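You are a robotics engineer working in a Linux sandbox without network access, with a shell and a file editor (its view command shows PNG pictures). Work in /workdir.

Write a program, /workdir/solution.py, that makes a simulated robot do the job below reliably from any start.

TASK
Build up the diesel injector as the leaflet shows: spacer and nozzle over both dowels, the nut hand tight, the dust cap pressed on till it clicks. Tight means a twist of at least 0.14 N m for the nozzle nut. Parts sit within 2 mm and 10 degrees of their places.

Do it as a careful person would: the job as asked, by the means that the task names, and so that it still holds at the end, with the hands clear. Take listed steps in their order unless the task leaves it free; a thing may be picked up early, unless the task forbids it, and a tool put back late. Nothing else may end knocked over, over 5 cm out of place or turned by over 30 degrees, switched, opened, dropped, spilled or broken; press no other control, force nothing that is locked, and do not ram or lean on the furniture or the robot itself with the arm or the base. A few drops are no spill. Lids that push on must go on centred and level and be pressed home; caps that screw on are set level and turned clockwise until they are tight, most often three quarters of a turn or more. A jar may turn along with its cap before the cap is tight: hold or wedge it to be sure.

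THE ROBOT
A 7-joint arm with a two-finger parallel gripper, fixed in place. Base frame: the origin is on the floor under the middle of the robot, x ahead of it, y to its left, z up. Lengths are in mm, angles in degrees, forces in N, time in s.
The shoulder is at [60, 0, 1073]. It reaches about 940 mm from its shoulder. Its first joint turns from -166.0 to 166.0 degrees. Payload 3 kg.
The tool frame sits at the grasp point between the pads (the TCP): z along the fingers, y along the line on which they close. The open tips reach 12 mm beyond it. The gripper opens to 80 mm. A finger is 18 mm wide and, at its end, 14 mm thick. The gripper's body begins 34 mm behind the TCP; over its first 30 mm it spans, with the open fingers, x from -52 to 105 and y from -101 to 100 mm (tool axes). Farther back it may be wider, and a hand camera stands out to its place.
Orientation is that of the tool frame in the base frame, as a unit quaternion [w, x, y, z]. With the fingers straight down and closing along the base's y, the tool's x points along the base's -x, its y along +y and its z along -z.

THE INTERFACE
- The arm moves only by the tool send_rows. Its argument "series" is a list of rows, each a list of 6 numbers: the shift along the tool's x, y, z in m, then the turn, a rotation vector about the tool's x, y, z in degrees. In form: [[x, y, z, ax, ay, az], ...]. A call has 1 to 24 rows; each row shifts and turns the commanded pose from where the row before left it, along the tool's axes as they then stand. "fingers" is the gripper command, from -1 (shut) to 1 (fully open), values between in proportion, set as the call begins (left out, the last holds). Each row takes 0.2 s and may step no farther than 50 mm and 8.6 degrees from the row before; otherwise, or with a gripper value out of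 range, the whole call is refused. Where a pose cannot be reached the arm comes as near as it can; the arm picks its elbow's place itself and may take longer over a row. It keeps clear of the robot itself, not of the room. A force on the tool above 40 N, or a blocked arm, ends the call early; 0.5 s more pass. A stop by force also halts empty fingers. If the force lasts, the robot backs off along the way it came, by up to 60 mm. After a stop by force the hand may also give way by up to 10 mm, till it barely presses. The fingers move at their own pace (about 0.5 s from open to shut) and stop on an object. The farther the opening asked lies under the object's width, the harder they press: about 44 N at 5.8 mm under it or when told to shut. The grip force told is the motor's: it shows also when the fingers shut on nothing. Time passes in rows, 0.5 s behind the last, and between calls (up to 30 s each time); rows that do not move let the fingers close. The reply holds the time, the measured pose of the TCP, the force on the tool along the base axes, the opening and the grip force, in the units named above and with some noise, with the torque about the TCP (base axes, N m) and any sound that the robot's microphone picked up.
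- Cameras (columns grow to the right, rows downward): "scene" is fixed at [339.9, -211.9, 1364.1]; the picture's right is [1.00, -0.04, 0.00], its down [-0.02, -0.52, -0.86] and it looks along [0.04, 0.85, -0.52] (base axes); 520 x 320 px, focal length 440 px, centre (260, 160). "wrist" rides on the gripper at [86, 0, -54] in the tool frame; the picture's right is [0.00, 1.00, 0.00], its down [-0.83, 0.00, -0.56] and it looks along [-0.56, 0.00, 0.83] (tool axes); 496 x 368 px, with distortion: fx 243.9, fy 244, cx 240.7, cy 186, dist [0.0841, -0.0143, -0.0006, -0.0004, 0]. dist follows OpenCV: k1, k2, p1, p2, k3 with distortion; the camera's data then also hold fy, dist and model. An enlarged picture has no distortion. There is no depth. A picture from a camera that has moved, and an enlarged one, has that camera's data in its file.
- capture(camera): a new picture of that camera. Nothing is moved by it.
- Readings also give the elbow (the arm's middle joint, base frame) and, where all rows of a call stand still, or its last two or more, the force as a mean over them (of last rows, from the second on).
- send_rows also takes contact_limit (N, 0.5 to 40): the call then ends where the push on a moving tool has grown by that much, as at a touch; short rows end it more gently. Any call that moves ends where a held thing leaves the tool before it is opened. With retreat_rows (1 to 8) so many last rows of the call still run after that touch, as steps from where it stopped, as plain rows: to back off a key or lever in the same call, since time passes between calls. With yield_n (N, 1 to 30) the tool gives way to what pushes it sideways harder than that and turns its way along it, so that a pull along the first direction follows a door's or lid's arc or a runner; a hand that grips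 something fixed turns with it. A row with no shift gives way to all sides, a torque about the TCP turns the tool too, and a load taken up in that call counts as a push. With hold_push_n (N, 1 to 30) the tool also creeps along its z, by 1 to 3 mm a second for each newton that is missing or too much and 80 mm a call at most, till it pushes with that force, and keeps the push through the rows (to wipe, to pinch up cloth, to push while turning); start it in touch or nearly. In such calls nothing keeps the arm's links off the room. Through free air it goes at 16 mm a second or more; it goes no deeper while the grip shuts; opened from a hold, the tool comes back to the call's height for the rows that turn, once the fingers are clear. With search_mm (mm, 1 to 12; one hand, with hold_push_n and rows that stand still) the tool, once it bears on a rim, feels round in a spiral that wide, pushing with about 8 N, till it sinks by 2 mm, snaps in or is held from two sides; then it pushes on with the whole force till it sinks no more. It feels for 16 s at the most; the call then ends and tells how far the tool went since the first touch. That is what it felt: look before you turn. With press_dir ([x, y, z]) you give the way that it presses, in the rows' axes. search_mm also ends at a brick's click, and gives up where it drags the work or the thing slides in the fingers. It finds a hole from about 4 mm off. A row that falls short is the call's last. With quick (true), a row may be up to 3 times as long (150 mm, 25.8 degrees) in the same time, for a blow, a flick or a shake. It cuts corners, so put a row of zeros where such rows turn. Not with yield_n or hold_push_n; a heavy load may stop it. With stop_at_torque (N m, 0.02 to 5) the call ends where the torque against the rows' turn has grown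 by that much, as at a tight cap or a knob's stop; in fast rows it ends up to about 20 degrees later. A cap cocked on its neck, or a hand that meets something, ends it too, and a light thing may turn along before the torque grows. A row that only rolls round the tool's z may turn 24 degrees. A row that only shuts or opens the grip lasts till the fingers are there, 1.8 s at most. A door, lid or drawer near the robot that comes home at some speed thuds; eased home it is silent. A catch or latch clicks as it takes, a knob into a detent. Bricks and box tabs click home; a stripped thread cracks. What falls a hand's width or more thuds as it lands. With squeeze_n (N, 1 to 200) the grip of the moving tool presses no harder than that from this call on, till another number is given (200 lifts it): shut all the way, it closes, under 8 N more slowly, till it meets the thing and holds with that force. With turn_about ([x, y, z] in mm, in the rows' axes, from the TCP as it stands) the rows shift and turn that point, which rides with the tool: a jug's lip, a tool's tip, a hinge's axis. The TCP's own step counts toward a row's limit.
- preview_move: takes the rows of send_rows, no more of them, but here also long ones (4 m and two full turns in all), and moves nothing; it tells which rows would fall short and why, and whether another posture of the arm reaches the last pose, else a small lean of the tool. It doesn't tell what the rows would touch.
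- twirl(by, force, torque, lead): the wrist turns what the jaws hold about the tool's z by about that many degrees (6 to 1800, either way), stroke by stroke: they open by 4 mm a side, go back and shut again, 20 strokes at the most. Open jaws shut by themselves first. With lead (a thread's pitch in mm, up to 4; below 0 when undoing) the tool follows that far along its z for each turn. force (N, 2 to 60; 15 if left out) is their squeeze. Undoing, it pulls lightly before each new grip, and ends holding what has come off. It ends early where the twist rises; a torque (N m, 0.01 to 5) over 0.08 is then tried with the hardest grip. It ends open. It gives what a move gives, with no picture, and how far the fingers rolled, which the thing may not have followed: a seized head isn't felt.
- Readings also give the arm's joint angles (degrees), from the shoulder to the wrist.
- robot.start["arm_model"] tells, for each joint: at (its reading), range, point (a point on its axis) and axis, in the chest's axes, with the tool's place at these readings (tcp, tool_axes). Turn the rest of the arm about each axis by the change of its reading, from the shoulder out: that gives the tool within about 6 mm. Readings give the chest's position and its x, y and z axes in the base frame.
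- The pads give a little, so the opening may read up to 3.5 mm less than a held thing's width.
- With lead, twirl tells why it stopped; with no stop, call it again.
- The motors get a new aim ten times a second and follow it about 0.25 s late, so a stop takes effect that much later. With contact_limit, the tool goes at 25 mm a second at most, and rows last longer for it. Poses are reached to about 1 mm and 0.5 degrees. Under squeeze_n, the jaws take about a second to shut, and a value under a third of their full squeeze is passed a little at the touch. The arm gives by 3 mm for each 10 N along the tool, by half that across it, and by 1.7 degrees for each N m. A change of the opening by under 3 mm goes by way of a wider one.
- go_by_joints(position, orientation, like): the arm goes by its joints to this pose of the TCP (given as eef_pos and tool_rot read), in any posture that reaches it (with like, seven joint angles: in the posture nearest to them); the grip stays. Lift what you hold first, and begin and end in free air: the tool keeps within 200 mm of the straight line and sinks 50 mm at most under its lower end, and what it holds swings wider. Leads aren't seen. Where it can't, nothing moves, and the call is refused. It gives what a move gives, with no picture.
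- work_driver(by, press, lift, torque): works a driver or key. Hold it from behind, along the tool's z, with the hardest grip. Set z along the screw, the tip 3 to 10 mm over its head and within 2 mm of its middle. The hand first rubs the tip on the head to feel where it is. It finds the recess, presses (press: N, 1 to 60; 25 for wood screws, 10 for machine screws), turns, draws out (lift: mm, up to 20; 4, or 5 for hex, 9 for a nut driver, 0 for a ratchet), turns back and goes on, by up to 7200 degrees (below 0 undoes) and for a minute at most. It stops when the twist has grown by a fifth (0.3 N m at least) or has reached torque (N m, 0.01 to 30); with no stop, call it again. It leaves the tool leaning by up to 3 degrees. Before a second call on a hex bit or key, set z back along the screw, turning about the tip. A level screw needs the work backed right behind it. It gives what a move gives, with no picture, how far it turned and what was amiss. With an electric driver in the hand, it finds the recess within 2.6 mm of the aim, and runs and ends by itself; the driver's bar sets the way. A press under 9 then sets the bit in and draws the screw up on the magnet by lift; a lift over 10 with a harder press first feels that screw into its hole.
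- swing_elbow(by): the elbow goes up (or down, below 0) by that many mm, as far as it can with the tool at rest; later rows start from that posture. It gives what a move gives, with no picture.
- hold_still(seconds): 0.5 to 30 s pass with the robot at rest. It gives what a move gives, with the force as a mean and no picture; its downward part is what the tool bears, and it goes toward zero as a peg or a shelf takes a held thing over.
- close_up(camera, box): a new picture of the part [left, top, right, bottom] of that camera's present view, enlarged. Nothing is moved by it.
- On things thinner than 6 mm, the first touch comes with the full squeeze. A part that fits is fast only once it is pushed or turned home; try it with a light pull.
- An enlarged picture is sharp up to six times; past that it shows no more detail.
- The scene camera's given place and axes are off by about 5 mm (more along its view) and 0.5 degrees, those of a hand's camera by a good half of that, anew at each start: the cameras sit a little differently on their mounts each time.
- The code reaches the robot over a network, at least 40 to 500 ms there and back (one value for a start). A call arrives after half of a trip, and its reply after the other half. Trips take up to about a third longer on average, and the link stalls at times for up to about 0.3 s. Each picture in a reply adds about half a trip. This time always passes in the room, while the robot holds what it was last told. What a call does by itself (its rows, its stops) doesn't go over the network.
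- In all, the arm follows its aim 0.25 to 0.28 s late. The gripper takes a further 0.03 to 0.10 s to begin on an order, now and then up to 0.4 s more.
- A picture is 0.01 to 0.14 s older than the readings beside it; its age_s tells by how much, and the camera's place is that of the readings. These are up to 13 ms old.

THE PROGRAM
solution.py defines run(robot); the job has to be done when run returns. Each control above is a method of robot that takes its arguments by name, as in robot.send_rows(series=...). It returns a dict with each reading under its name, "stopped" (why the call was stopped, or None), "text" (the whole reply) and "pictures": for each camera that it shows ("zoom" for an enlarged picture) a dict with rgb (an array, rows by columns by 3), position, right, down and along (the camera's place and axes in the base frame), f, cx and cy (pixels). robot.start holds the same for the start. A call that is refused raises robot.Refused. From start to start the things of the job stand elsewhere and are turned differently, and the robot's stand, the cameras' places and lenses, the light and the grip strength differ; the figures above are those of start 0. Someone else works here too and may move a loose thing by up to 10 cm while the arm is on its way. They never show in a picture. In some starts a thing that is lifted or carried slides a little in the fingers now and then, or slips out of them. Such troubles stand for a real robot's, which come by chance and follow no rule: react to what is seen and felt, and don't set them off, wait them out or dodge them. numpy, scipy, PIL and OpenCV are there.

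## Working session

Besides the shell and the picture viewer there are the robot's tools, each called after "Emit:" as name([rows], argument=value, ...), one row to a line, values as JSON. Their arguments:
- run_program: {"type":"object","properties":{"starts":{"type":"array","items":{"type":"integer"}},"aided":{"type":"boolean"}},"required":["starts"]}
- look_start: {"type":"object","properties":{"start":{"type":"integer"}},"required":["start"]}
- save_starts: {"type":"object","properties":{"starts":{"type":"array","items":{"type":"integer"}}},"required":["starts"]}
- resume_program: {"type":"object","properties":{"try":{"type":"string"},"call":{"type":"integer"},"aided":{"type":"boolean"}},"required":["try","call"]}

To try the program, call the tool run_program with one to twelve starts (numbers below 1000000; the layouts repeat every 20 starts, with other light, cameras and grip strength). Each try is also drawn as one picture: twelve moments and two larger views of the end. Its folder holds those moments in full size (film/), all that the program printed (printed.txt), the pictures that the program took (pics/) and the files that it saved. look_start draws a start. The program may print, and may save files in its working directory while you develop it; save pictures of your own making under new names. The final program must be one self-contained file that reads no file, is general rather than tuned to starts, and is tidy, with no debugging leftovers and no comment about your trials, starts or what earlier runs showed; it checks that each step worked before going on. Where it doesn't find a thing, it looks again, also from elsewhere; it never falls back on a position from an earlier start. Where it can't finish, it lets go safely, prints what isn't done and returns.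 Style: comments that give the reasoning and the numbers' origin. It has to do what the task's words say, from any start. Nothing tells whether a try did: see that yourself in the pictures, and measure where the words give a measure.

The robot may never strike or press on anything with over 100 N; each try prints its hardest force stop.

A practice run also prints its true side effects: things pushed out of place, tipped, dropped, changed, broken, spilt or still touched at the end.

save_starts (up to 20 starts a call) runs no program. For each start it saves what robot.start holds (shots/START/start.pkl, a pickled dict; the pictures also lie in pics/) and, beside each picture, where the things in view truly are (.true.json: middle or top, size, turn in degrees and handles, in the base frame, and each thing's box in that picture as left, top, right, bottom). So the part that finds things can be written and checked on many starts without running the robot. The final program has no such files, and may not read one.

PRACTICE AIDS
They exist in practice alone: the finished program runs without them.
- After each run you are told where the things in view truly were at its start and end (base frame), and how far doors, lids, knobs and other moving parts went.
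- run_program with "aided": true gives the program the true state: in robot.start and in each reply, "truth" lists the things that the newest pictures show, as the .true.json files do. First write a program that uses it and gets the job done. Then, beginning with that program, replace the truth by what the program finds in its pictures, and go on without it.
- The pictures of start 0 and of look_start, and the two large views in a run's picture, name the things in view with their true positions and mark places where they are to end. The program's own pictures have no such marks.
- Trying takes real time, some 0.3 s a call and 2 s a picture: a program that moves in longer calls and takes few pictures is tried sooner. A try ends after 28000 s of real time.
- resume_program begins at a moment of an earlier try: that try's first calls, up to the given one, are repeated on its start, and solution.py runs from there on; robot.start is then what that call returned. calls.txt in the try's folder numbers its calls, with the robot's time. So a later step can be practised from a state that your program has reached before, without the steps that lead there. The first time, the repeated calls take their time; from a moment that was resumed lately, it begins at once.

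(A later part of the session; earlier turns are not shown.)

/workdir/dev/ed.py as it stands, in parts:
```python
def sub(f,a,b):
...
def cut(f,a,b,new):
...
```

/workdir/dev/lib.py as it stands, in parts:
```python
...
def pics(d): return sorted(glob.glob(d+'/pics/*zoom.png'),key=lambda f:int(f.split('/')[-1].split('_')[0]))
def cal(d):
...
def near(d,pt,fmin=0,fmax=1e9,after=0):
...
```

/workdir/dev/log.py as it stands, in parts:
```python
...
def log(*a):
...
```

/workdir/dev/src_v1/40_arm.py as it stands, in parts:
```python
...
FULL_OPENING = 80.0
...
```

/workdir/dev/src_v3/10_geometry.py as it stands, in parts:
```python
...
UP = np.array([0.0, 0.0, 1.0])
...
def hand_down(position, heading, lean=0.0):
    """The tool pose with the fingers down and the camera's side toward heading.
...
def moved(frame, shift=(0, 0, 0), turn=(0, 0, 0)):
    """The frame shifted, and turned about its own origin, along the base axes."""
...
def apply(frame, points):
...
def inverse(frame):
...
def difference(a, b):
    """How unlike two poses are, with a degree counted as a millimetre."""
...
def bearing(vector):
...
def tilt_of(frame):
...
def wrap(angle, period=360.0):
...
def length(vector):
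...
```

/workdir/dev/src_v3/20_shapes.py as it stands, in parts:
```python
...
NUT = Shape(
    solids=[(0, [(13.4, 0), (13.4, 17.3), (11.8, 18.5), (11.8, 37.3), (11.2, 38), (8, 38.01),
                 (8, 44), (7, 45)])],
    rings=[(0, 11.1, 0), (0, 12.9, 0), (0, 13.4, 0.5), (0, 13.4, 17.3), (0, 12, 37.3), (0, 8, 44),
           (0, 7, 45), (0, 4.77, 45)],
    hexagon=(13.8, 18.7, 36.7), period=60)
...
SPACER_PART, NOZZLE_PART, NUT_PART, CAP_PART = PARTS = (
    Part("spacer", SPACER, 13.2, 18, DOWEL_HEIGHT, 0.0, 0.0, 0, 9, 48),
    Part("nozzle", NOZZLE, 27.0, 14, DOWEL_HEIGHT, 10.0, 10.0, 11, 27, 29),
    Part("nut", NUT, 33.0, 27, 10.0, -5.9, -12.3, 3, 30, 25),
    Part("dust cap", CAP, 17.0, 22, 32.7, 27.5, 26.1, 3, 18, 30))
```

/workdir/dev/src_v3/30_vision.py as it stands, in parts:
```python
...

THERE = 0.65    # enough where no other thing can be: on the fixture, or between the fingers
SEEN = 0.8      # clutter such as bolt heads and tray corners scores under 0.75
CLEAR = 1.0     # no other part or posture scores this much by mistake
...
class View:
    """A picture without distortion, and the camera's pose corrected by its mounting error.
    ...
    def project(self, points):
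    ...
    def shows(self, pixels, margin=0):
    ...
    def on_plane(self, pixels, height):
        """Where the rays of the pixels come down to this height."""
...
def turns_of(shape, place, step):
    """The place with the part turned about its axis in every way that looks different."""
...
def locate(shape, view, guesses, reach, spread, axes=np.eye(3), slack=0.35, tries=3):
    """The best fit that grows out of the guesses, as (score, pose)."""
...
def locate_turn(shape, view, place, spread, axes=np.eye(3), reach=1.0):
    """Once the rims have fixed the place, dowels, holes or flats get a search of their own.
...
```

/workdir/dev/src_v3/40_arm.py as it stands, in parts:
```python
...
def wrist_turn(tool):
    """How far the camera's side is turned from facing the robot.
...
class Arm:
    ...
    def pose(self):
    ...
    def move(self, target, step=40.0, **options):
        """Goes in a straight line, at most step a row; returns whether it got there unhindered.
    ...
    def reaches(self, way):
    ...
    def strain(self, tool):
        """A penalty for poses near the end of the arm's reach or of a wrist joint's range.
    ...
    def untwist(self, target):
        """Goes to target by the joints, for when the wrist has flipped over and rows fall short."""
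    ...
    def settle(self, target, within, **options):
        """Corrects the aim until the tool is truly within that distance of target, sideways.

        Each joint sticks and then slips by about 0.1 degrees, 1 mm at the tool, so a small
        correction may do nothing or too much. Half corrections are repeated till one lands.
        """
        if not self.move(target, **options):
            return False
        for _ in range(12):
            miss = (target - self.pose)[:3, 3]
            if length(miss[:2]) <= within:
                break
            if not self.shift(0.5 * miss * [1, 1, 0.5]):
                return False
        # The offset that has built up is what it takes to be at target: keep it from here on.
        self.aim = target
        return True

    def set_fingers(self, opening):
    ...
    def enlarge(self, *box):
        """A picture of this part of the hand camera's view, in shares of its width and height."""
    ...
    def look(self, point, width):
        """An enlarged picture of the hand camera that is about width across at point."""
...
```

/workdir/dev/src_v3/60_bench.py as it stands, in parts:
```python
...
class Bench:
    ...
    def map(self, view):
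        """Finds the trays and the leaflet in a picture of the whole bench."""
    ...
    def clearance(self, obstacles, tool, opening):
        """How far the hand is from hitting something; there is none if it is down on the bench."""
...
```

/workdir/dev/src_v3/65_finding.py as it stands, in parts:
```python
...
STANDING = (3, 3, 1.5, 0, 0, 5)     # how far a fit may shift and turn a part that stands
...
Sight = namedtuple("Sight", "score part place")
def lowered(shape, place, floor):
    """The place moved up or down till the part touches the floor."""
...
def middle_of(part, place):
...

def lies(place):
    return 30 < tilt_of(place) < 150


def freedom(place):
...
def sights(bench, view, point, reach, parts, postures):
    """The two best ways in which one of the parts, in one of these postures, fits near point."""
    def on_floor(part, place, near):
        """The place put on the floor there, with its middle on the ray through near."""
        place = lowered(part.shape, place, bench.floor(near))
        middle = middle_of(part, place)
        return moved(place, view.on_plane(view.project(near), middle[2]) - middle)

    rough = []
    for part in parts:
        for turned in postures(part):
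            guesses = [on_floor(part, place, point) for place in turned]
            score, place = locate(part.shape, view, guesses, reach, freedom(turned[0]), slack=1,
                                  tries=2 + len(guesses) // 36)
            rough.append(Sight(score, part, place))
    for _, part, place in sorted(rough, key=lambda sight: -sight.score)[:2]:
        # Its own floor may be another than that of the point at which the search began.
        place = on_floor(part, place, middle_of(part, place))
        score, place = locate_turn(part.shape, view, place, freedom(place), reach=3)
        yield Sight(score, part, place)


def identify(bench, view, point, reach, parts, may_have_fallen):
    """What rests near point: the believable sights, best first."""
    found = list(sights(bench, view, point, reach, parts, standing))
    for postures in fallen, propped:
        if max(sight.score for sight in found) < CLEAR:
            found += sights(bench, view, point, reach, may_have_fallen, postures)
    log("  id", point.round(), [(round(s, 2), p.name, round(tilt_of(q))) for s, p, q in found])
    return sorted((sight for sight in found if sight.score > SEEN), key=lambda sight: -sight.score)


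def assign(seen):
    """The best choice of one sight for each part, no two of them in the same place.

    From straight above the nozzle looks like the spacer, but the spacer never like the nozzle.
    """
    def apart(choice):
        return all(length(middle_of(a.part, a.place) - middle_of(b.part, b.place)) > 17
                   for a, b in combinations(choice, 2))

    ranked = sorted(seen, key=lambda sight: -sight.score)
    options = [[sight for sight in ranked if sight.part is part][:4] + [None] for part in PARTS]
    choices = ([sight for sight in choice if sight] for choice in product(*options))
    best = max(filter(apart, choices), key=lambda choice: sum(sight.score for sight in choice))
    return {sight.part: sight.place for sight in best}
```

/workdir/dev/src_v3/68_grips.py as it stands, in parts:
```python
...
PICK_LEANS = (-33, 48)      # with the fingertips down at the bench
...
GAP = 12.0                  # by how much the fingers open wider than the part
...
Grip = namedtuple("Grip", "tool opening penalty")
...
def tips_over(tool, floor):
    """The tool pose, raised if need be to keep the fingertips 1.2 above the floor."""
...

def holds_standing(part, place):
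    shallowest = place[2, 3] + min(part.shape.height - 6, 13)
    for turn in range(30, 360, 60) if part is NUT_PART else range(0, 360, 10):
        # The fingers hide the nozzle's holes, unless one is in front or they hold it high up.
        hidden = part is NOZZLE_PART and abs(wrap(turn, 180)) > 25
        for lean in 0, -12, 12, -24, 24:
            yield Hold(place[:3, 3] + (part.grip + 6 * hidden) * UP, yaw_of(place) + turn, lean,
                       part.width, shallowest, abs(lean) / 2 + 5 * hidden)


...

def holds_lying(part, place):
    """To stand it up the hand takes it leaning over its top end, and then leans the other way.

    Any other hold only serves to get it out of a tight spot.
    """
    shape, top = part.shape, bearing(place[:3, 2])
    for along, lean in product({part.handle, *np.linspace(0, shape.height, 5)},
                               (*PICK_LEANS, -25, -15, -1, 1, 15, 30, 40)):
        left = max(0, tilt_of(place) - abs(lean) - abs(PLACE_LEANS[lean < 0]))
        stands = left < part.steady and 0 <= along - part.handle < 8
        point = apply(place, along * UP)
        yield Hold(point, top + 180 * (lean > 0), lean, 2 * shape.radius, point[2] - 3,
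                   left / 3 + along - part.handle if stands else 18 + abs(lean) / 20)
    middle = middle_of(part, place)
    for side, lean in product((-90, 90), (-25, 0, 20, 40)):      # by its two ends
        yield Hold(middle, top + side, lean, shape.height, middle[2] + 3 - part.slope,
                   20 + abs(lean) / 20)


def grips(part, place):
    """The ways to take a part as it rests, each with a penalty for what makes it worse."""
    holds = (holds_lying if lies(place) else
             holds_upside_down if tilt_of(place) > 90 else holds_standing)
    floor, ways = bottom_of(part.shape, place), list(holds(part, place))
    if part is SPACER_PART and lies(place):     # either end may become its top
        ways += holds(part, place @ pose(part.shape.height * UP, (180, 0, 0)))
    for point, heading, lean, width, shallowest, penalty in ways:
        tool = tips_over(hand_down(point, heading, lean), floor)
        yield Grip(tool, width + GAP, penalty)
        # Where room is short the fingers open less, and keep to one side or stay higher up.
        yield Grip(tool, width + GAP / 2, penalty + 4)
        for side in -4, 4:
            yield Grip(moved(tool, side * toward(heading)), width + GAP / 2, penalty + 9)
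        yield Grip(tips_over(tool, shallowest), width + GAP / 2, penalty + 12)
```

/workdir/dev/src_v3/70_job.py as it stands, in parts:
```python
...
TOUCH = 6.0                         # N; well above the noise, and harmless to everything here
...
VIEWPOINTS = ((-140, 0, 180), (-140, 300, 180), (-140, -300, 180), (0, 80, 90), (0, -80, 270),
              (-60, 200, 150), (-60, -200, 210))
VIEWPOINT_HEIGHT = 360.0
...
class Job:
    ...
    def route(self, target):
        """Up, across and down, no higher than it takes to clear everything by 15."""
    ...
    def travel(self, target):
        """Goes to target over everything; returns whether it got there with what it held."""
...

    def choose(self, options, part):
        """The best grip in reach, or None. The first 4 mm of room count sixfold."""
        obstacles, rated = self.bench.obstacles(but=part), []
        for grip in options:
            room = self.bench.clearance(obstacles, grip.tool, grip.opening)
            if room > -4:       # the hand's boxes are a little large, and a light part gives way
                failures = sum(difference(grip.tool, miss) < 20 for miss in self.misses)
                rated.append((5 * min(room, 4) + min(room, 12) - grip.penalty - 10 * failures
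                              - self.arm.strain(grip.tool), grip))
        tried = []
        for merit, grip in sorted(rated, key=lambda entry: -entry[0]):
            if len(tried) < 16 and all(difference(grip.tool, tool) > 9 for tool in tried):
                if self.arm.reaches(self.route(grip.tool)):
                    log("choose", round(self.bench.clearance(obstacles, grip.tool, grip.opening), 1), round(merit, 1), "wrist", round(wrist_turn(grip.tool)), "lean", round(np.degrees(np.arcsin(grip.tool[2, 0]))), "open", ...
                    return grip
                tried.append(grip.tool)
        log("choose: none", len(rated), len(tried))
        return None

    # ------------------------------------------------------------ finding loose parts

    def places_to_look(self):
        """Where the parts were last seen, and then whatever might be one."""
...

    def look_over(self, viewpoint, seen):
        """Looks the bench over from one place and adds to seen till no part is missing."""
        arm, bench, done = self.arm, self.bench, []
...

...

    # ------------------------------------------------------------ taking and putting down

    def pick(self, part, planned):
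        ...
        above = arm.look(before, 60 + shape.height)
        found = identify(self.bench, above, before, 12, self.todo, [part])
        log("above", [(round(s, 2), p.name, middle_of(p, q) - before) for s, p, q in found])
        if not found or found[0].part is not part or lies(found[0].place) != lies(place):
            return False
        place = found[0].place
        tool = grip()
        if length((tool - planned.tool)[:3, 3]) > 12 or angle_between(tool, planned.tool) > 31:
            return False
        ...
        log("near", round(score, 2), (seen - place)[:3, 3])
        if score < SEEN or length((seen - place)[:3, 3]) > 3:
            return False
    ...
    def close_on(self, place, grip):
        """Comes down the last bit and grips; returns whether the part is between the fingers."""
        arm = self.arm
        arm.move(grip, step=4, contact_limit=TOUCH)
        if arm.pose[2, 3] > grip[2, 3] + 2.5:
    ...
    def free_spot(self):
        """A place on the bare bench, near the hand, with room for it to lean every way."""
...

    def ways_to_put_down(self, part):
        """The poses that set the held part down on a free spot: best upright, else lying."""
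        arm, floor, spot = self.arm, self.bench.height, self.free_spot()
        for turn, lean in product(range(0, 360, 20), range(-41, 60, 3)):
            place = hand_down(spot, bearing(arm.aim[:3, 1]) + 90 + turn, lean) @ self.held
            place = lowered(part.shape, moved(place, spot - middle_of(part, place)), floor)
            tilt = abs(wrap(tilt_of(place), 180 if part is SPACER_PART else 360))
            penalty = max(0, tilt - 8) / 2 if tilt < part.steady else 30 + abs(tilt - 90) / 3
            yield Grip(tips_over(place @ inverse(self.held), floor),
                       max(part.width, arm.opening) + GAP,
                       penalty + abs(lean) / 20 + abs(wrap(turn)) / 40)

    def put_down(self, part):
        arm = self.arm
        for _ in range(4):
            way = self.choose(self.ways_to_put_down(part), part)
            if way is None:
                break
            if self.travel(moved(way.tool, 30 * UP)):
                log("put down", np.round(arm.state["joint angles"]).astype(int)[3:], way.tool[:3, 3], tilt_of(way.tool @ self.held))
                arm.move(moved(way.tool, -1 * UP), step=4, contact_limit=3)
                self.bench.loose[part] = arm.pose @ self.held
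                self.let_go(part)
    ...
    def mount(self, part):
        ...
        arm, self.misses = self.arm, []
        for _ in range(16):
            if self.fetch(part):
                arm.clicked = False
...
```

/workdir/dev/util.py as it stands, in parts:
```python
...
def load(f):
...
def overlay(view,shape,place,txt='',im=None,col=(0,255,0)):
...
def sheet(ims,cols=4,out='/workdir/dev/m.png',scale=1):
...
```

View /workdir/dev/m.png

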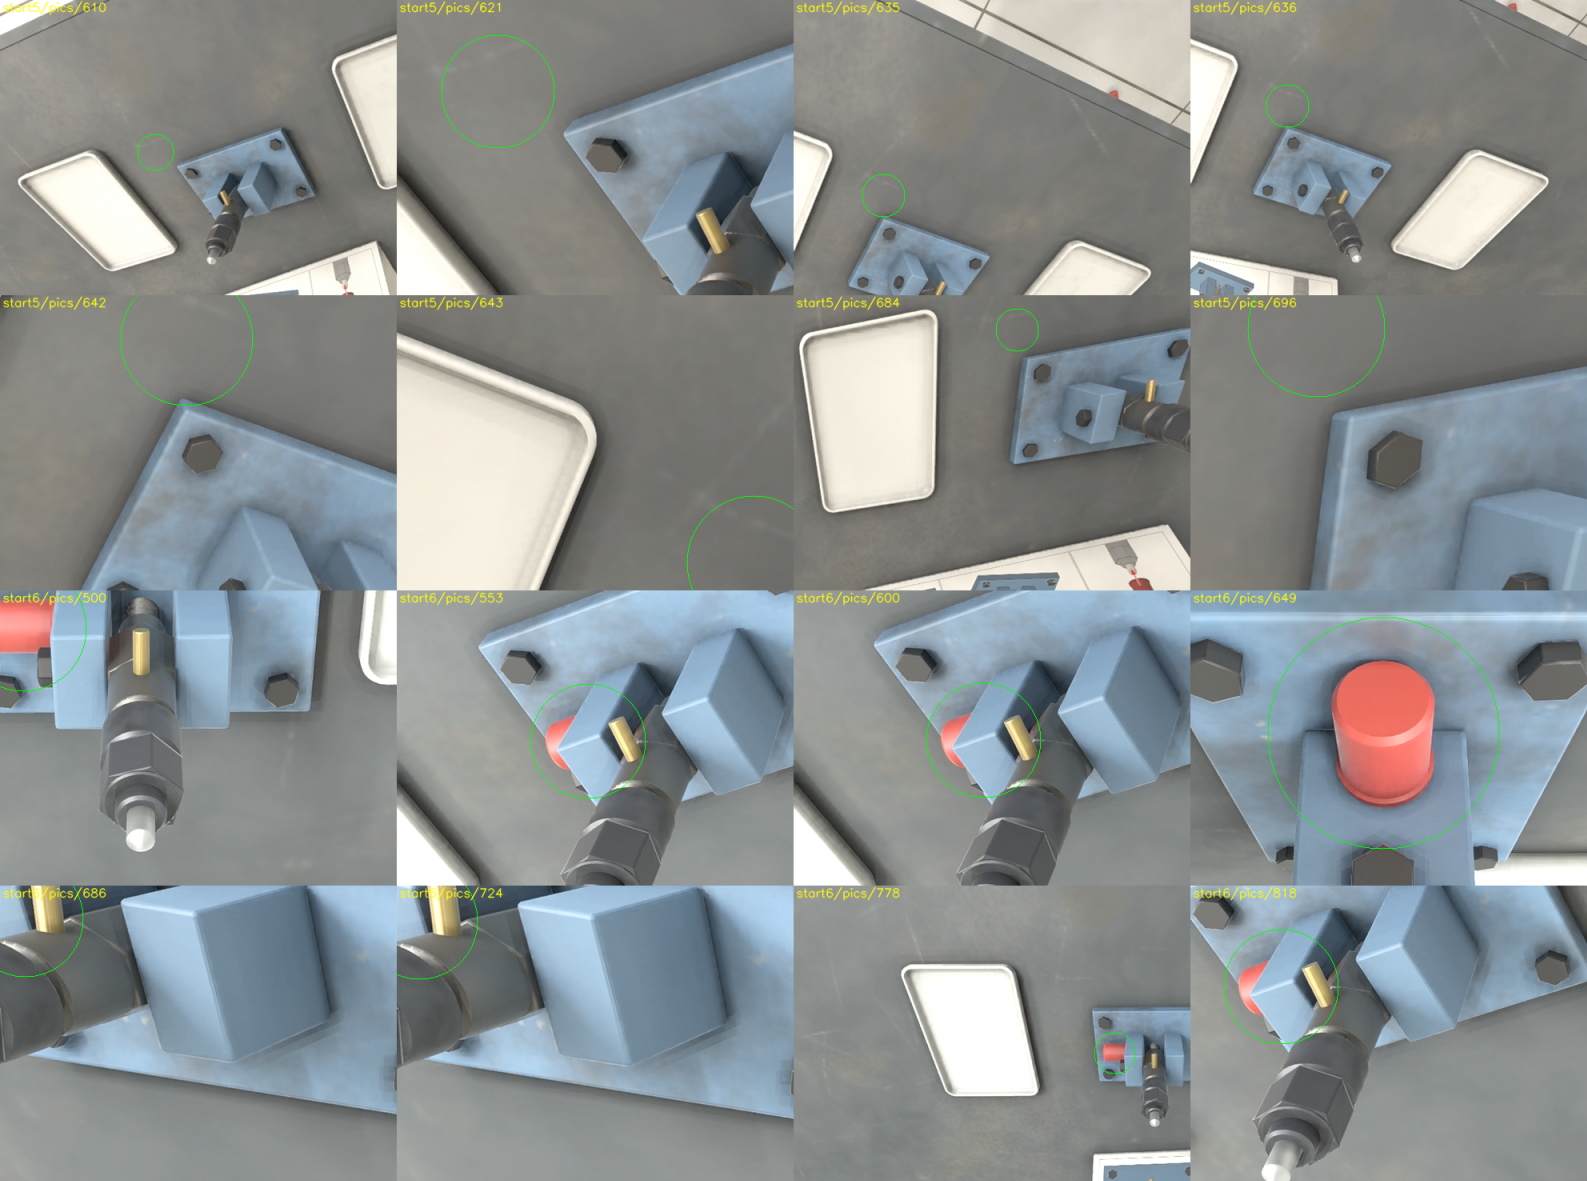

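```bash
cd /workdir && sed -n 185,215p runs/020_start5/log.txt | cut -c1-170; cat > dev/t20.py <<'E'
exec(open('/workdir/dev/lib.py').read())
ims=near('runs/020_start5',(582,-65,752),fmin=200,after=440)[:16]
print(len(ims)); sheet(ims,4,scale=.7)
E
python3 dev/t20.py
```

```text
survey 684.1 0 [('dust cap', [769.0, -44.0, 754.0], 0)]
choose 10.1 23.8 wrist 13 lean 12 rank 0
  id [769. -44. 754.] [(1.39, 'dust cap', 0)]
above [(1.39, 'dust cap', array([ 1.33,  2.24, -0.1 ]))]
near 1.17 [ 0.47  0.37 -0.34]
grip 20.8 [ 4.25  0.22 17.01] at [770.98 -41.3  740.57] 0.0 0
DROPPED dust cap [514.5 -52.5 818. ]
  id [599. -48. 752.] [(0.26, 'dust cap', 0), (1.07, 'dust cap', 91), (0.34, 'dust cap', 180)]
survey 713.1 0 [('dust cap', [582.0, -65.0, 752.0], 91)]
choose 5.0 23.2 wrist 172 lean 47 rank 0
  off 3 [ -1.18   1.35 121.83]
  off 5 [ -0.58   1.35 117.63]
  id [582. -65. 752.] [(0.29, 'dust cap', 0), (1.13, 'dust cap', 91), (0.28, 'dust cap', 180)]
survey 736.6 0 [('dust cap', [582.0, -65.0, 752.0], 91)]
choose 7.4 20.9 wrist -8 lean 20 rank 0
  off 3 [-1.11 -2.9   2.27]
  id [582. -65. 752.] [(0.58, 'dust cap', 0), (1.35, 'dust cap', 91), (0.3, 'dust cap', 180)]
above [(1.35, 'dust cap', array([ 1.21,  2.32, -1.2 ]))]
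near 1.39 [0.33 0.17 0.16]
grip 19.8 [-16.43  -1.39   9.98] at [595.84 -65.79 750.92] 3.2 90
choose 15.9 23.7 wrist 126 lean 50 rank 0
  > send_rows 761.6 None thud [-0.7, 0.2, -0.4] 19.7
  > send_rows 762.8 stopped in row 3: the held thing left the tool; the commanded pose is now the measured one thud, thud [-0.2, 0.2, 0.0] 0.2
  id [415.  82. 752.] [(-0.28, 'dust cap', 0), (0.0, 'dust cap', 180), (-0.12, 'dust cap', 94)]
  id [414. 302. 752.] [(-0.3, 'dust cap', 0), (-0.16, 'dust cap', 180), (-0.23, 'dust cap', 91)]
  id [ 416. -141.  752.] [(-0.27, 'dust cap', 0), (-0.12, 'dust cap', 180), (-0.18, 'dust cap', 93)]
  id [752.  12. 752.] [(0.28, 'dust cap', 0), (0.22, 'dust cap', 93), (0.23, 'dust cap', 180)]
  id [651.  10. 752.] [(0.16, 'dust cap', 0), (0.17, 'dust cap', 180), (0.14, 'dust cap', 89)]
  id [616.  79. 752.] [(0.24, 'dust cap', 0), (0.43, 'dust cap', 180), (0.42, 'dust cap', 96)]
  id [ 562. -240.  752.] [(0.03, 'dust cap', 0), (0.27, 'dust cap', 97), (0.13, 'dust cap', 180)]
  id [688.  78. 752.] [(0.27, 'dust cap', 0), (0.41, 'dust cap', 180), (0.41, 'dust cap', 93)]
16
```

View /workdir/dev/m.png

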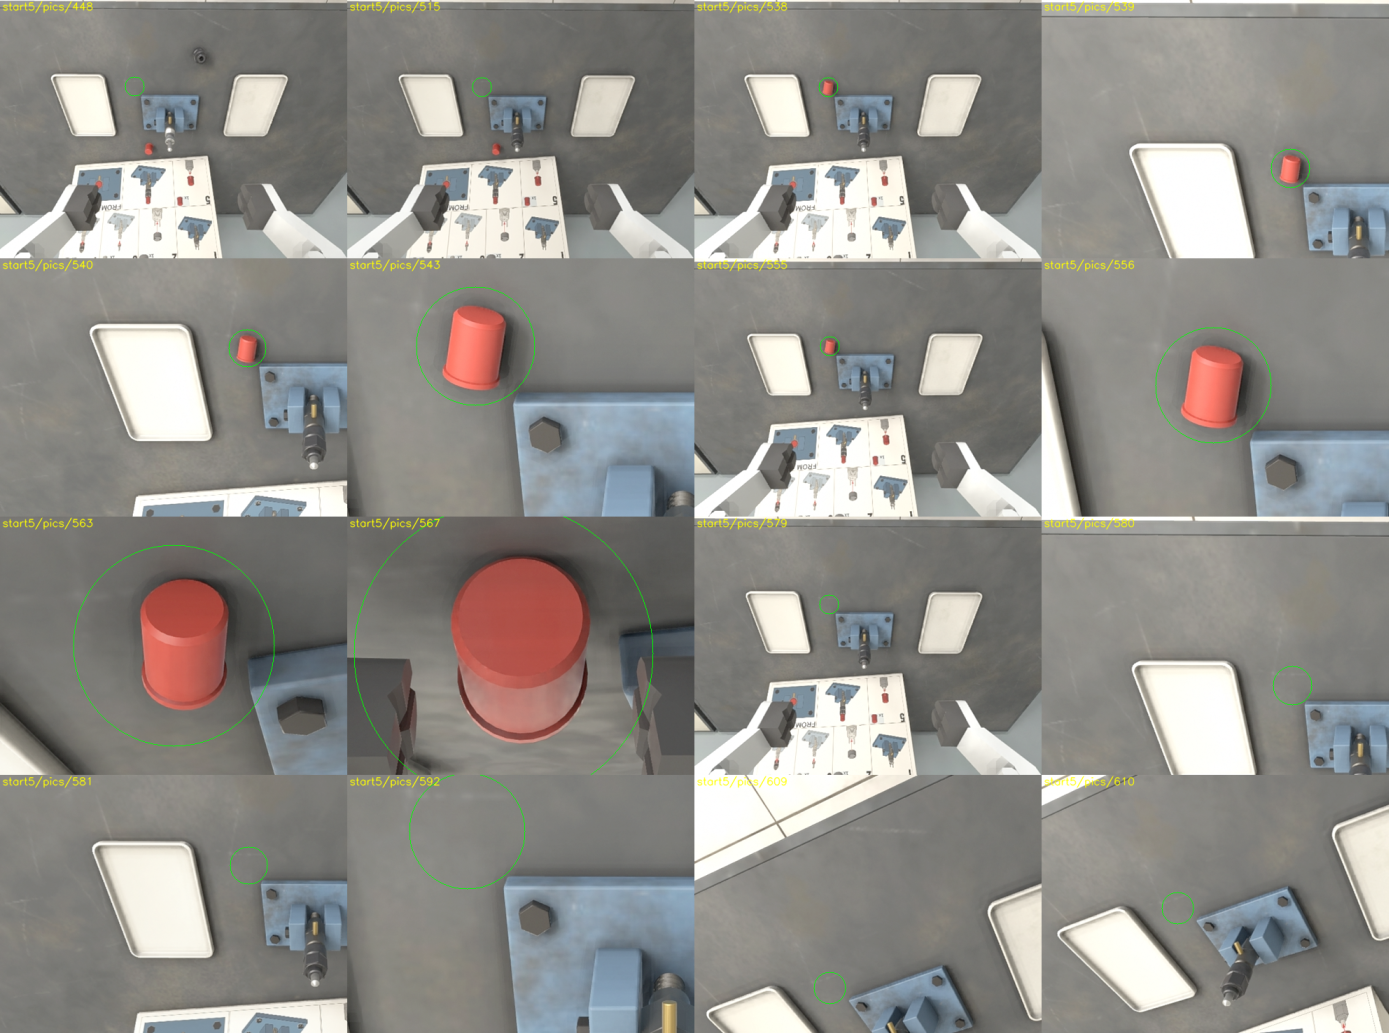

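```bash
cd /workdir && cat > /tmp/e1.py <<'E'
exec(open('/workdir/dev/ed.py').read())
# settle: height too
sub('40_arm.py','''        """Corrects the aim until the tool is truly within that distance of target, sideways.

        Each joint''','''        """Corrects the aim until the tool is truly within that distance of target, sideways,
        and within about 1 of its height.

        Each joint''')
sub('40_arm.py',"if length(miss[:2]) <= within:","if length(miss[:2]) <= within and abs(miss[2]) <= 1.2:")
sub('30_vision.py','''THERE = 0.65    # enough where no other thing can be: on the fixture, or between the fingers
''','''MAYBE = 0.5     # worth a closer look: a part that is half hidden scores this much
THERE = 0.65    # enough where no other thing can be: on the fixture, or between the fingers
''')
# identify: no threshold, seeds
cut('65_finding.py','def identify(','def assign(','''def identify(bench, view, point, reach, parts, may_have_fallen):
    """What may rest near point: the sights, best first."""
    found = list(sights(bench, view, point, reach, parts, standing))
    for postures in fallen, propped:
        if max(sight.score for sight in found) < CLEAR:
            found += sights(bench, view, point, reach, may_have_fallen, postures)
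    log("  id", point.round(), [(round(s, 2), p.name, round(tilt_of(q))) for s, p, q in found])
    return best_first(found)


''')
sub('65_finding.py','''def lies(place):''','''def best_first(seen):
    return sorted(seen, key=lambda sight: -sight.score)


def apart(a, b):
    """Whether two sights are of different things; no two parts' middles can be nearer."""
    return length(middle_of(a.part, a.place) - middle_of(b.part, b.place)) > 17


def lies(place):''')
sub('65_finding.py',"sorted(rough, key=lambda sight: -sight.score)[:2]","best_first(rough)[:2]")
s=open('/workdir/src/65_finding.py').read()
s=s[:s.index('def assign(')]+'''def assign(seen, least=SEEN):
    """The best choice of one sight for each part, no two of them in the same place.

    From straight above the nozzle looks like the spacer, but the spacer never like the nozzle.
    """
    ranked = [sight for sight in best_first(seen) if sight.score > least]
    options = [[sight for sight in ranked if sight.part is part][:4] + [None] for part in PARTS]
    choices = ([sight for sight in choice if sight] for choice in product(*options))
    return max((choice for choice in choices if all(apart(*two) for two in combinations(choice, 2))),
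               key=lambda choice: sum(sight.score for sight in choice))
'''
open('/workdir/src/65_finding.py','w').write(s)

cut('70_job.py','    def choose(','    # ------------------------------------------------------------ finding loose','''    def merit(self, grip, obstacles):
        """How good a grip is; the first 4 mm of room around the hand count sixfold."""
        room = self.bench.clearance(obstacles, grip.tool, grip.opening)
        if room < -4:       # the hand's boxes are a little large, and a light part gives way
            return -np.inf
        failures = sum(difference(grip.tool, miss) < 20 for miss in self.misses)
        return (5 * min(room, 4) + min(room, 12) - grip.penalty - 10 * failures
                - self.arm.strain(grip.tool))

    def choose(self, options, part=None):
        """The best grip in reach, or None. The part is no obstacle to it."""
        obstacles, tried = self.bench.obstacles(but=part), []
        rated = [(self.merit(grip, obstacles), grip) for grip in options]
        for merit, grip in sorted(rated, key=lambda entry: -entry[0]):
            if merit == -np.inf or len(tried) == 16:
                break
            if all(difference(grip.tool, tool) > 9 for tool in tried):
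                if self.arm.reaches(self.route(grip.tool)):
                    log("choose", round(self.bench.clearance(obstacles, grip.tool, grip.opening), 1), round(merit, 1), "wrist", round(wrist_turn(grip.tool)), "lean", round(np.degrees(np.arcsin(grip.tool[2, 0]))), "open", round(grip.opening), "pen", round(grip.penalty, 1), "strain", round(self.arm.strain(grip.tool), 1), "rank", len(tried))
                    return grip
                tried.append(grip.tool)
        log("choose: none", len(rated), len(tried))
        return None

''')
cut('70_job.py','    def look_over(','    # ------------------------------------------------------------ taking and','''    def missing(self, seen):
        return [part for part in self.todo if all(part is not sight.part for sight in assign(seen))]

    def look_over(self, viewpoint, seen):
        """Looks the bench over from one place and adds to seen till no part is missing."""
        arm, bench, done = self.arm, self.bench, []
        x, y, heading = viewpoint
        target = bench.frame @ hand_down((x, y, VIEWPOINT_HEIGHT), heading)
        if not self.travel(target):
            if arm.pose[2, 3] < bench.height + 200:
                return
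            arm.untwist(target)
        arm.set_fingers(FULL_OPENING)       # out of the way of the leaflet's front edge
        if viewpoint is VIEWPOINTS[0] and difference(arm.pose, target) < 30:
            bench.map(arm.enlarge(0, 0, 1, 1))
        for point in self.places_to_look():
            if any(length((point - other)[:2]) < 20 for other in done):
                continue
            view = arm.look(point, 90)
            found = identify(bench, view, point, 22, self.todo, self.missing(seen))
            seen += found
            done += [view.on_plane(view.project(middle_of(part, place)), point[2])
                     for score, part, place in found if score > SEEN] or [point]
            if not self.missing(seen):
                return

    def look_closer(self, seen, checked):
        """Goes over the two likeliest of the doubtful sights, and adds what it sees there.

        The camera is on the side away from the fixture, which then hides nothing.
        """
        for _ in range(2):
            missing, known = self.missing(seen), assign(seen) + checked
            doubts = [sight for sight in best_first(seen) if sight.score > MAYBE
                      and sight.part in missing and all(apart(sight, other) for other in known)]
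            if not doubts:
                return
            checked.append(doubts[0])
            point = middle_of(doubts[0].part, doubts[0].place)
            away, over = bearing(point - self.body[:3, 3]), [*point[:2], self.bench.height + 200]
            way = self.choose(Grip(hand_down(over, away + turn), FULL_OPENING, abs(turn) / 20)
                              for turn in range(-150, 181, 30))
            log("closer", round(doubts[0].score, 2), doubts[0].part.name, point.round())
            if way and self.travel(way.tool):
                seen += identify(self.bench, self.arm.look(point, 80), point, 15, self.todo, missing)

    def survey(self):
        """Finds the loose parts anew, from as many places as it takes."""
        seen, checked = [], []
        first = len(self.misses) // 2       # if the first view misleads, another gets its turn
        for k in range(len(VIEWPOINTS)):
            self.look_over(VIEWPOINTS[(first + k) % len(VIEWPOINTS)], seen)
            self.look_closer(seen, checked)
            if not self.missing(seen):
                break
        # In the end a faint sight is better than none; it is checked again before the grip.
        self.bench.loose = {part: place for _, part, place
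                            in assign(seen, THERE if self.missing(seen) else SEEN)}
        log("survey", self.arm.state["time_s"], k, [(p.name, middle_of(p, q).round().tolist(), round(tilt_of(q))) for p, q in self.bench.loose.items()])

''')
sub('70_job.py','''        found = identify(self.bench, above, before, 12, self.todo, [part])
        log("above", [(round(s, 2), p.name, middle_of(p, q) - before) for s, p, q in found])
        if not found or found[0].part is not part or lies(found[0].place) != lies(place):
            return False
        place = found[0].place
        tool = grip()
''','''        _, again = locate(shape, above, [place], 12, freedom(place), slack=1)
        score, again = locate_turn(shape, above, again, freedom(place))
        best = best_first([Sight(score, part, again),
                           *identify(self.bench, above, before, 12, self.todo, [part])])[0]
        log("above", round(score, 2), round(best.score, 2), best.part.name, middle_of(best.part, best.place) - before, round(tilt_of(best.place)))
        if best.score < THERE or best.part is not part or lies(best.place) != lies(place):
            return False
        place = best.place
        tool = grip()
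''')
sub('70_job.py',"if score < SEEN or length((seen - place)[:3, 3]) > 3:","if score < MAYBE or length((seen - place)[:3, 3]) > 3:")
sub('70_job.py',"arm.move(grip, step=4, contact_limit=TOUCH)","arm.move(grip, step=2, contact_limit=TOUCH)")
cut('70_job.py','    def ways_to_put_down(','    def put_down(','''    def ways_to_put_down(self, part):
        """The poses that set the held part down on a free spot: best upright, else lying."""
        arm, floor, spot = self.arm, self.bench.height, self.free_spot()
        obstacles = self.bench.obstacles()
        for turn, lean in product(range(0, 360, 20), range(-41, 60, 3)):
            place = hand_down(spot, bearing(arm.aim[:3, 1]) + 90 + turn, lean) @ self.held
            place = lowered(part.shape, moved(place, spot - middle_of(part, place)), floor)
            tilt = abs(wrap(tilt_of(place), 180 if part is SPACER_PART else 360))
            penalty = max(0, tilt - 8) / 2
            if tilt > part.steady:      # then it should lie so that it can be stood up next time
                handle, top = apply(place, part.handle * UP), bearing(place[:3, 2])
                later = max(self.merit(Grip(tips_over(over_top(handle, top, other), floor),
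                                            part.width + GAP, 0), obstacles) for other in PICK_LEANS)
                penalty = 60 + abs(tilt - 90) / 3 - max(later, -30)
            yield Grip(tips_over(place @ inverse(self.held), floor),
                       max(part.width, arm.opening) + GAP,
                       penalty + abs(lean) / 20 + abs(wrap(turn)) / 40)

''')
sub('70_job.py','''                arm.move(moved(way.tool, -1 * UP), step=4, contact_limit=3)
''','''                if arm.settle(moved(way.tool, 6 * UP), 2, step=8, contact_limit=3):
                    arm.move(moved(way.tool, -0.5 * UP), step=1.5, contact_limit=3)
''')
sub('68_grips.py','''def holds_standing(''','''def over_top(point, top, lean):
    """The tool pose at point that leans toward the heading of a lying part's top end."""
    return hand_down(point, top + 180 * (lean > 0), lean)


def holds_standing(''')
sub('70_job.py',"for _ in range(16):\n            if self.fetch","for _ in range(24):\n            if self.fetch")
E
python3 /tmp/e1.py && cat > dev/invert.py <<'E'

# development only: the cap and the nut are first turned upside down
_do=Job.do
def _invert(job,part):
    arm=job.arm; F=pose(part.shape.height*UP,(180,0,0))
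    for k in range(2):
        job.survey()
        place=job.bench.loose[part]@F
        grip=job.choose(grips(part,place),part)
        arm.set_fingers(grip.opening); job.travel(moved(grip.tool,30*UP)); arm.settle(moved(grip.tool,12*UP),1)
        job.close_on(place,grip.tool); del job.bench.loose[part]
        job.put_down(part)
        if part in job.bench.loose: job.bench.loose[part]=job.bench.loose[part]@F
    log("INVERTED",part.name,arm.state["time_s"])
def _do2(job):
    for part in CAP_PART,NUT_PART: _invert(job,part)
    _do(job)
Job.do=_do2
E
./build.sh dev/invert.py; python3 - <<'E'
import re
s=open('/workdir/src/68_grips.py').read()
print(s[s.index('def holds_lying'):s.index('def grips')])
E
```

```text
1563 solution.py
def holds_lying(part, place):
    """To stand it up the hand takes it leaning over its top end, and then leans the other way.

    Any other hold only serves to get it out of a tight spot.
    """
    shape, top = part.shape, bearing(place[:3, 2])
    for along, lean in product({part.handle, *np.linspace(0, shape.height, 5)},
                               (*PICK_LEANS, -25, -15, -1, 1, 15, 30, 40)):
        left = max(0, tilt_of(place) - abs(lean) - abs(PLACE_LEANS[lean < 0]))
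        stands = left < part.steady and 0 <= along - part.handle < 8
        point = apply(place, along * UP)
        yield Hold(point, top + 180 * (lean > 0), lean, 2 * shape.radius, point[2] - 3,
                   left / 3 + along - part.handle if stands else 18 + abs(lean) / 20)
    middle = middle_of(part, place)
    for side, lean in product((-90, 90), (-25, 0, 20, 40)):      # by its two ends
        yield Hold(middle, top + side, lean, shape.height, middle[2] + 3 - part.slope,
                   20 + abs(lean) / 20)
```

Emit:
run_program(starts=[43,44])

```text
start 43: the program ran to its end; ended at 192 s after 143 calls; force stops 0; side effects: none; picture: runs/023_start43/film.png
truly, at the start (base frame, mm): spacer disc middle [324.0, 602.0, 745.0], turned -42.0 degrees; injector nozzle middle [123.0, 455.0, 759.0], turned -85.0 degrees; nozzle nut middle [432.0, 568.0, 762.0], turned -106.0 degrees; red dust cap middle [553.0, 318.0, 757.0], turned 158.0 degrees
truly, at the end (base frame, mm): spacer disc middle [324.0, 602.0, 745.0], turned -42.0 degrees; injector nozzle middle [123.0, 455.0, 759.0], turned -85.0 degrees; nozzle nut middle [432.0, 568.0, 762.0], turned -106.0 degrees; red dust cap middle [570.0, 238.0, 753.0], turned 122.0 degrees; leaflet middle [636.0, 576.0, 873.0], turned -42.0 degrees; white nut tray middle [521.0, 350.0, 746.0], turned -67.0 degrees; white nozzle tray middle [220.0, 614.0, 746.0], turned -79.0 degrees
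Stopped: there is no way to put the nut down. Not done: spacer, nozzle, nut, dust cap.

start 44: the program ran to its end; ended at 1844 s after 723 calls; force stops 0; side effects: none; picture: runs/023_start44/film.png
truly, at the start (base frame, mm): spacer disc middle [560.0, 222.0, 745.0], turned -86.0 degrees; injector nozzle middle [681.0, 44.0, 759.0], turned 4.0 degrees; nozzle nut middle [851.0, -116.0, 766.0], turned -165.0 degrees; red dust cap middle [848.0, 119.0, 753.0], turned 48.0 degrees
truly, at the end (base frame, mm): nozzle nut middle [755.0, 120.0, 856.0], turned -37.0 degrees; red dust cap middle [755.0, 120.0, 885.0], turned 93.0 degrees; white nut tray middle [791.0, -82.0, 746.0], turned -101.0 degrees; white nozzle tray middle [740.0, 330.0, 746.0], turned -90.0 degrees; leaflet middle [1062.0, 147.0, 873.0], turned -74.0 degrees
```

```bash
cd /workdir; cat > dev/b.sh <<'E'
#!/bin/bash
# b.sh RUN START [width]
grep -vE '^  id|^held at first|^settled|^press|^down|^near [1-9]|^  off 3|^twirl|^  > twirl|^LS|^held [1-9]|^held 0\.[7-9]|^height -?0\.' /workdir/runs/$1_start$2/log.txt | sed -e 's/array//g' -e 's/; the commanded pose is now the measured one//' -e 's/the force on the tool changed by as much as was asked; the commanded pose now lies on the row.s line, as far along as the tool got/TOUCH/' -e "s/'//g" -e 's/\.0,/,/g' -e 's/\.0\]/]/g' -e 's/  */ /g' -e 's/ rank 0//' | cut -c1-${3:-170}
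E
chmod +x dev/b.sh; dev/b.sh 023 43; echo; dev/b.sh 023 44
```

```text
survey 36.8 0 [(spacer, [319, 603, 745], 0), (nozzle, [120, 454, 758], 0), (nut, [428, 571, 761], 0), (dust cap, [551, 321, 756], 0)]
choose 3.4 18.4 wrist 90 lean -33 open 35 pen 1.7 strain 0.4
grip [ 110 64 52 -141] 19.9 [-5.45 0.04 -8.58] at [550.81 321.39 769.46] 0.0 180
choose 14.1 -6.4 wrist 97 lean 34 open 34 pen 37.9 strain 0.5
put down [121 19 31 -90] [564.87 243.68 756.1 ] 113.00836019959222
survey 97.6 0 [(spacer, [319, 603, 745], 0), (nozzle, [120, 454, 758], 0), (nut, [428, 571, 761], 0), (dust cap, [564, 249, 750], 91)]
choose 31.1 30.1 wrist 98 lean -33 open 35 pen 1.4 strain 0.5
grip [114 -37 41 -87] 20.1 [-11.67 1.65 14.44] at [556.99 260.76 749.36] -61.2 89
choose 23.1 25.2 wrist -42 lean 49 open 34 pen 6.0 strain 0.9
put down [ 85 -20 86 52] [570.35 238.14 759.61] 7.103486056084487
INVERTED dust cap 132.8
survey 138.8 0 [(spacer, [319, 604, 745], 0), (nozzle, [120, 454, 758], 0), (nut, [428, 571, 761], 0), (dust cap, [567, 243, 753], 0)]
choose 18.6 28.2 wrist 170 lean 25 open 39 pen 2.5 strain 1.3
 off 5 [-61.99 -79.4 47.88] time_s: 152.4 [163.6, -47.7, -91, 117.3, -60.3, 70, -65]
 off 5 [-59.39 -78.3 47.18] time_s: 153.1 [163.9, -50.2, -90.2, 116.8, -62.9, 72, -64.6]
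 off 5 [-58.99 -78.7 231.52] time_s: 154.7 [163.5, -48.9, -90.9, 117.5, -62.2, 70, -65.8]
 off 5 [-59.19 -78.3 230.52] time_s: 155.5 [163.5, -49, -91, 117.6, -62.3, 69.8, -65.7]
 off 5 [ -9.19 -70.2 153.52] time_s: 176.4 [163.7, -80.2, -90.5, 118.4, -99.4, 79.7, -78.8]
 off 5 [ 5.11 -65.1 121.82] time_s: 184.2 [163.8, -98.6, -86.9, 118.1, -115.1, 89.4, -89.2]
choose: none 612 16

choose 64.7 24.9 wrist 170 lean 0 open 80 pen 0.0 strain 7.1
closer 0.58 dust cap [811. 119. 754.]
choose 64.7 30.9 wrist -70 lean 0 open 80 pen 0.0 strain 1.1
closer 0.55 dust cap [742. 142. 766.]
survey 128.0 1 [(spacer, [559, 222, 745], 0), (nozzle, [680, 44, 759], 0), (nut, [849, -117, 766], 0), (dust cap, [844, 118, 754], 0)]
choose 11.5 1.0 wrist 142 lean 0 open 35 pen 5.0 strain 25.5
grip [ 41 16 63 -146] 0.0 [ -0.66 -1.06 -10.76] at [844.38 118.25 766.76] -0.0 180
choose 12.0 -14.5 wrist 116 lean 49 open 34 pen 45.8 strain 0.7
put down [129 2 11 -87] [622.55 -70.05 757.67] 130.8893813249861
survey 169.5 0 [(spacer, [559, 222, 745], 0), (nozzle, [679, 44, 759], 0), (nut, [848, -117, 766], 0), (dust cap, [844, 173, 754], 0)]
choose 4.2 -9.9 wrist 48 lean 0 open 35 pen 5.0 strain 29.1 rank 2
 off 5 [-4.83 -0.69 2.46] 
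 off 5 [-5.03 -0.59 2.06] 
grip [ 26 9 69 -49] 20.2 [ -1.33 -3.06 -11.97] at [843.58 172.61 766.98] -0.0 180
choose 12.0 -16.0 wrist 107 lean 43 open 34 pen 47.4 strain 0.6
put down [122 -52 32 -48] [621.09 -71.68 757.72] 136.95747316853462
 > send_rows 223.8 stopped in row 5: TOUCH None [-0.2, 0.8, 0.7] 20.2
INVERTED dust cap 225.8
survey 232.8 0 [(spacer, [559, 222, 745], 0), (nozzle, [680, 44, 759], 0), (nut, [849, -117, 766], 0), (dust cap, [616, -62, 751], 91)]
choose 4.4 18.2 wrist -5 lean -33 open 33 pen 5.7 strain 0.5
grip [ 81 29 5 -15] 26.3 [-12.82 -0.25 -18.42] at [ 848.77 -117.44 788.43] 17.5 180
choose 11.6 -2.9 wrist 46 lean 49 open 39 pen 34.5 strain 0.0
put down [ 78 -6 85 -38] [ 623.09 -202.76 755.99] 97.82666423360536
 > send_rows 271.8 stopped in row 5: TOUCH None [-0.1, -0.4, -0.5] 26.3
survey 279.4 0 [(spacer, [559, 222, 745], 0), (nozzle, [679, 44, 759], 0), (nut, [621, -197, 753], 94), (dust cap, [616, -62, 750], 91)]
choose 60.2 30.0 wrist 46 lean -33 open 39 pen 0.5 strain 1.5
grip [ 118 98 38 -129] 26.9 [-22.1 0.59 18.67] at [ 640.61 -186.63 751.74] 151.6 86
choose 21.3 29.7 wrist 46 lean 46 open 39 pen 2.3 strain 0.0
put down [ 80 18 84 -53] [ 624.27 -203.14 770.64] 7.06600897805932
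 > send_rows 325.9 stopped in row 5: TOUCH None [0.4, -0.2, 0.5] 26.9
INVERTED nut 329.4
survey 336.4 0 [(spacer, [559, 222, 745], 0), (nozzle, [680, 44, 759], 0), (nut, [624, -204, 762], 180), (dust cap, [616, -62, 750], 91)]
choose 42.0 32.0 wrist 42 lean 0 open 30 pen 0.0 strain 0.0
above 1.37 1.37 spacer [ 1.19 0.3 -0.29] 0
grip [122 54 33 -75] 17.1 [-1.23 -0.45 12.01] at [560.22 221.69 740.59] 93.5 0
on injector spacer 0.91 [-0.67 -1.41 1.24] 1.0 -0.4
DONE spacer 407.4
survey 414.5 0 [(nozzle, [679, 44, 759], 0), (nut, [624, -203, 762], 180), (dust cap, [616, -62, 751], 91)]
choose 14.8 31.8 wrist 20 lean 0 open 26 pen 0.0 strain 0.2
above 1.42 1.42 nozzle [ 1.86 0.47 -0.39] 0
grip [105 52 44 -51] 8.1 [ 0.88 0.36 27.38] at [681.01 44.7 740.01] 4.4 0
 > send_rows 466.3 stopped in row 8: TOUCH None [-0.4, -0.9, 0.3] 8.1
on injector nozzle 1.23 [ 0.52 0.39 10.06] 0.3 0.1
DONE nozzle 472.2
survey 479.9 0 [(nut, [624, -204, 762], 180), (dust cap, [616, -62, 751], 91)]
choose 17.7 31.8 wrist 40 lean 48 open 39 pen 0.2 strain 0.0
above 0.81 0.98 dust cap [ 1.37 -0.11 -7.74] 0
survey 513.2 0 [(nut, [624, -204, 762], 180), (dust cap, [616, -62, 751], 91)]
choose 48.7 30.9 wrist -50 lean 48 open 39 pen 0.2 strain 0.9
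above 0.83 0.95 dust cap [ 1.95 0.89 -8.03] 0
choose 34.4 27.7 wrist -69 lean 0 open 80 pen 3.0 strain 1.3
closer 0.54 dust cap [786. 185. 766.]
survey 743.1 1 [(nut, [625, -203, 762], 180), (dust cap, [617, -63, 752], 90)]
choose 58.9 30.5 wrist -80 lean 48 open 39 pen 0.2 strain 1.3
above 0.89 0.9 dust cap [ 0.5 -1.25 -7.35] 0
choose 34.4 27.9 wrist -64 lean 0 open 80 pen 3.0 strain 1.1
closer 0.51 dust cap [778. 179. 767.]
survey 1082.8 2 [(nut, [625, -199, 763], 180), (dust cap, [617, -59, 750], 91)]
choose 54.1 30.1 wrist 69 lean -33 open 39 pen 1.7 strain 0.2
above 1.11 1.12 nut [ 1.38 -3.32 0.1 ] 180
grip [ 112 83 53 -135] 26.4 [-11.75 0.33 -16.9 ] at [ 626.25 -202.7 785.07] -39.9 180
choose 11.5 -4.6 wrist 68 lean 40 open 39 pen 35.8 strain 0.2
put down [ 98 29 62 -76] [ 624.65 -202. 756.78] 106.7571035057584
 > send_rows 1129.1 stopped in row 5: TOUCH None [-0.4, 0.4, -1] 26.4
choose 49.1 30.9 wrist -68 lean 0 open 80 pen 0.0 strain 1.1
closer 0.52 nut [709. 182. 769.]
survey 1344.4 1 [(nut, [620, -193, 752], 95), (dust cap, [617, -63, 752], 90)]
choose 60.6 28.5 wrist 68 lean -33 open 39 pen 3.2 strain 0.2
above 1.28 1.28 nut [ 1.4 -0.04 1.08] 94
grip [ 113 92 62 -138] 27.1 [-25.82 -0.69 18. ] at [ 635.77 -175.97 754.66] 23.1 94
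choose 24.7 27.1 wrist 48 lean 49 open 39 pen 4.9 strain 0.0
put down [ 79 31 89 -62] [ 624.08 -201.86 774.18] 11.932096819287162
choose 34.4 27.9 wrist -65 lean 0 open 80 pen 3.0 strain 1.1
closer 0.52 dust cap [778. 178. 766.]
survey 1573.9 1 [(nut, [631, -198, 763], 0), (dust cap, [617, -63, 752], 90)]
choose 44.3 31.7 wrist 19 lean 0 open 39 pen 0.0 strain 0.3
above 1.15 1.15 nut [ 1.43 0.35 -0.95] 0
grip [108 77 62 -61] 23.9 [-0.74 -0.29 32.81] at [ 631.88 -197.65 740.29] 30.5 0
 > send_rows 1617.0 stopped in row 12: TOUCH None [-0.1, -0.1, 1.2] 23.9
on injector nut 1.1 [ 0.14 0.09 -6.52] 0.3 -6.8
on injector nut 0.95 [ 0.14 0.1 -12.46] 0.3 -6.7
DONE nut 1740.3
survey 1748.2 0 [(dust cap, [616, -62, 751], 91)]
choose 24.1 28.7 wrist -70 lean -33 open 35 pen 2.1 strain 1.1
above 1.41 1.41 dust cap [ 2. 0.77 -0.58] 91
grip [126 -21 15 106] 20.8 [-14.38 -0.85 15.18] at [621.32 -73.88 750.32] -88.2 91
choose 12.7 28.0 wrist -69 lean 49 open 34 pen 2.8 strain 1.1
put down [100 36 71 35] [626.03 -62.68 762.67] 8.726476058180491
survey 1790.0 0 [(dust cap, [623, -64, 754], 0)]
choose 28.0 32.0 wrist 46 lean 0 open 34 pen 0.0 strain 0.0
above 1.38 1.38 dust cap [ 2.39 0.09 -0.29] 0
grip [121 -12 25 -37] 20.2 [-0.04 -0.94 19.4 ] at [625.73 -63.8 740.3 ] 0.0 0
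 > send_rows 1837.4 None snap [1.5, -0.9, 8.2] 20.2
on injector dust cap 1.29 [ 0.19 -0.01 26.17] 0.3 -0.0
DONE dust cap 1842.2
```

```bash
cd /workdir && grep -n "on injector spacer" runs/022_start*/log.txt runs/023_start44/log.txt | cut -c1-150; cat > dev/t20.py <<'E'
exec(open('/workdir/dev/lib.py').read())
d='runs/023_start44'; body,E=cal(d); ims=[]
for f in pics(d):
    c=json.load(open(f[:-4]+'.json')); n=int(f.split('/')[-1].split('_')[0])
    pt=np.array([625,-202,762.])
    if length(np.array(c['position'])-pt)<220 and n<640:
        v=View(load(f),E)
        if not v.shows(v.project(pt),50): continue
        best=max((locate(NUT,v,turns_of(NUT,pose((625,-202,785),(180,0,0)),15),8,STANDING,slack=1)),locate(NUT,v,turns_of(NUT,pose((625,-202,785),(180,0,0)),15),8,STANDING),key=lambda r:r[0])
        ims+=[(255*(v.rgb/255.)**.6).astype(np.uint8),overlay(v,NUT,best[1],'%d %.2f'%(n,best[0]))]
print(len(ims)); sheet(ims[:12],4,scale=.8)
E
python3 dev/t20.py
```

```text
runs/022_start21/log.txt:32:on injector spacer 0.9 [-0.06  0.45 -0.  ] 0.2 0.3
runs/022_start22/log.txt:41:on injector spacer 0.91 [-0.24 -0.94  1.61] 1.0 -0.5
runs/022_start22/log.txt:59:on injector spacer 0.78 [-0.01  0.51 -0.07] 0.2 0.6
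runs/022_start25/log.txt:19:on injector spacer 0.82 [-0.06  0.33 -0.14] 0.0 -0.2
runs/022_start26/log.txt:21:on injector spacer 0.91 [ 0.75  0.33 -0.25] 0.3 0.9
runs/022_start27/log.txt:20:on injector spacer 0.98 [1.39 0.5  1.48] 1.2 0.6
runs/022_start29/log.txt:19:on injector spacer 0.91 [0.42 0.02 0.12] 0.2 0.1
runs/022_start30/log.txt:20:on injector spacer 0.95 [0.95 0.21 1.43] 1.0 0.4
runs/022_start31/log.txt:22:on injector spacer 0.95 [ 0.1  -0.17  0.01] 0.3 0.2
runs/023_start44/log.txt:112:on injector spacer 0.91 [-0.67 -1.41  1.24] 1.0 -0.4
14
```

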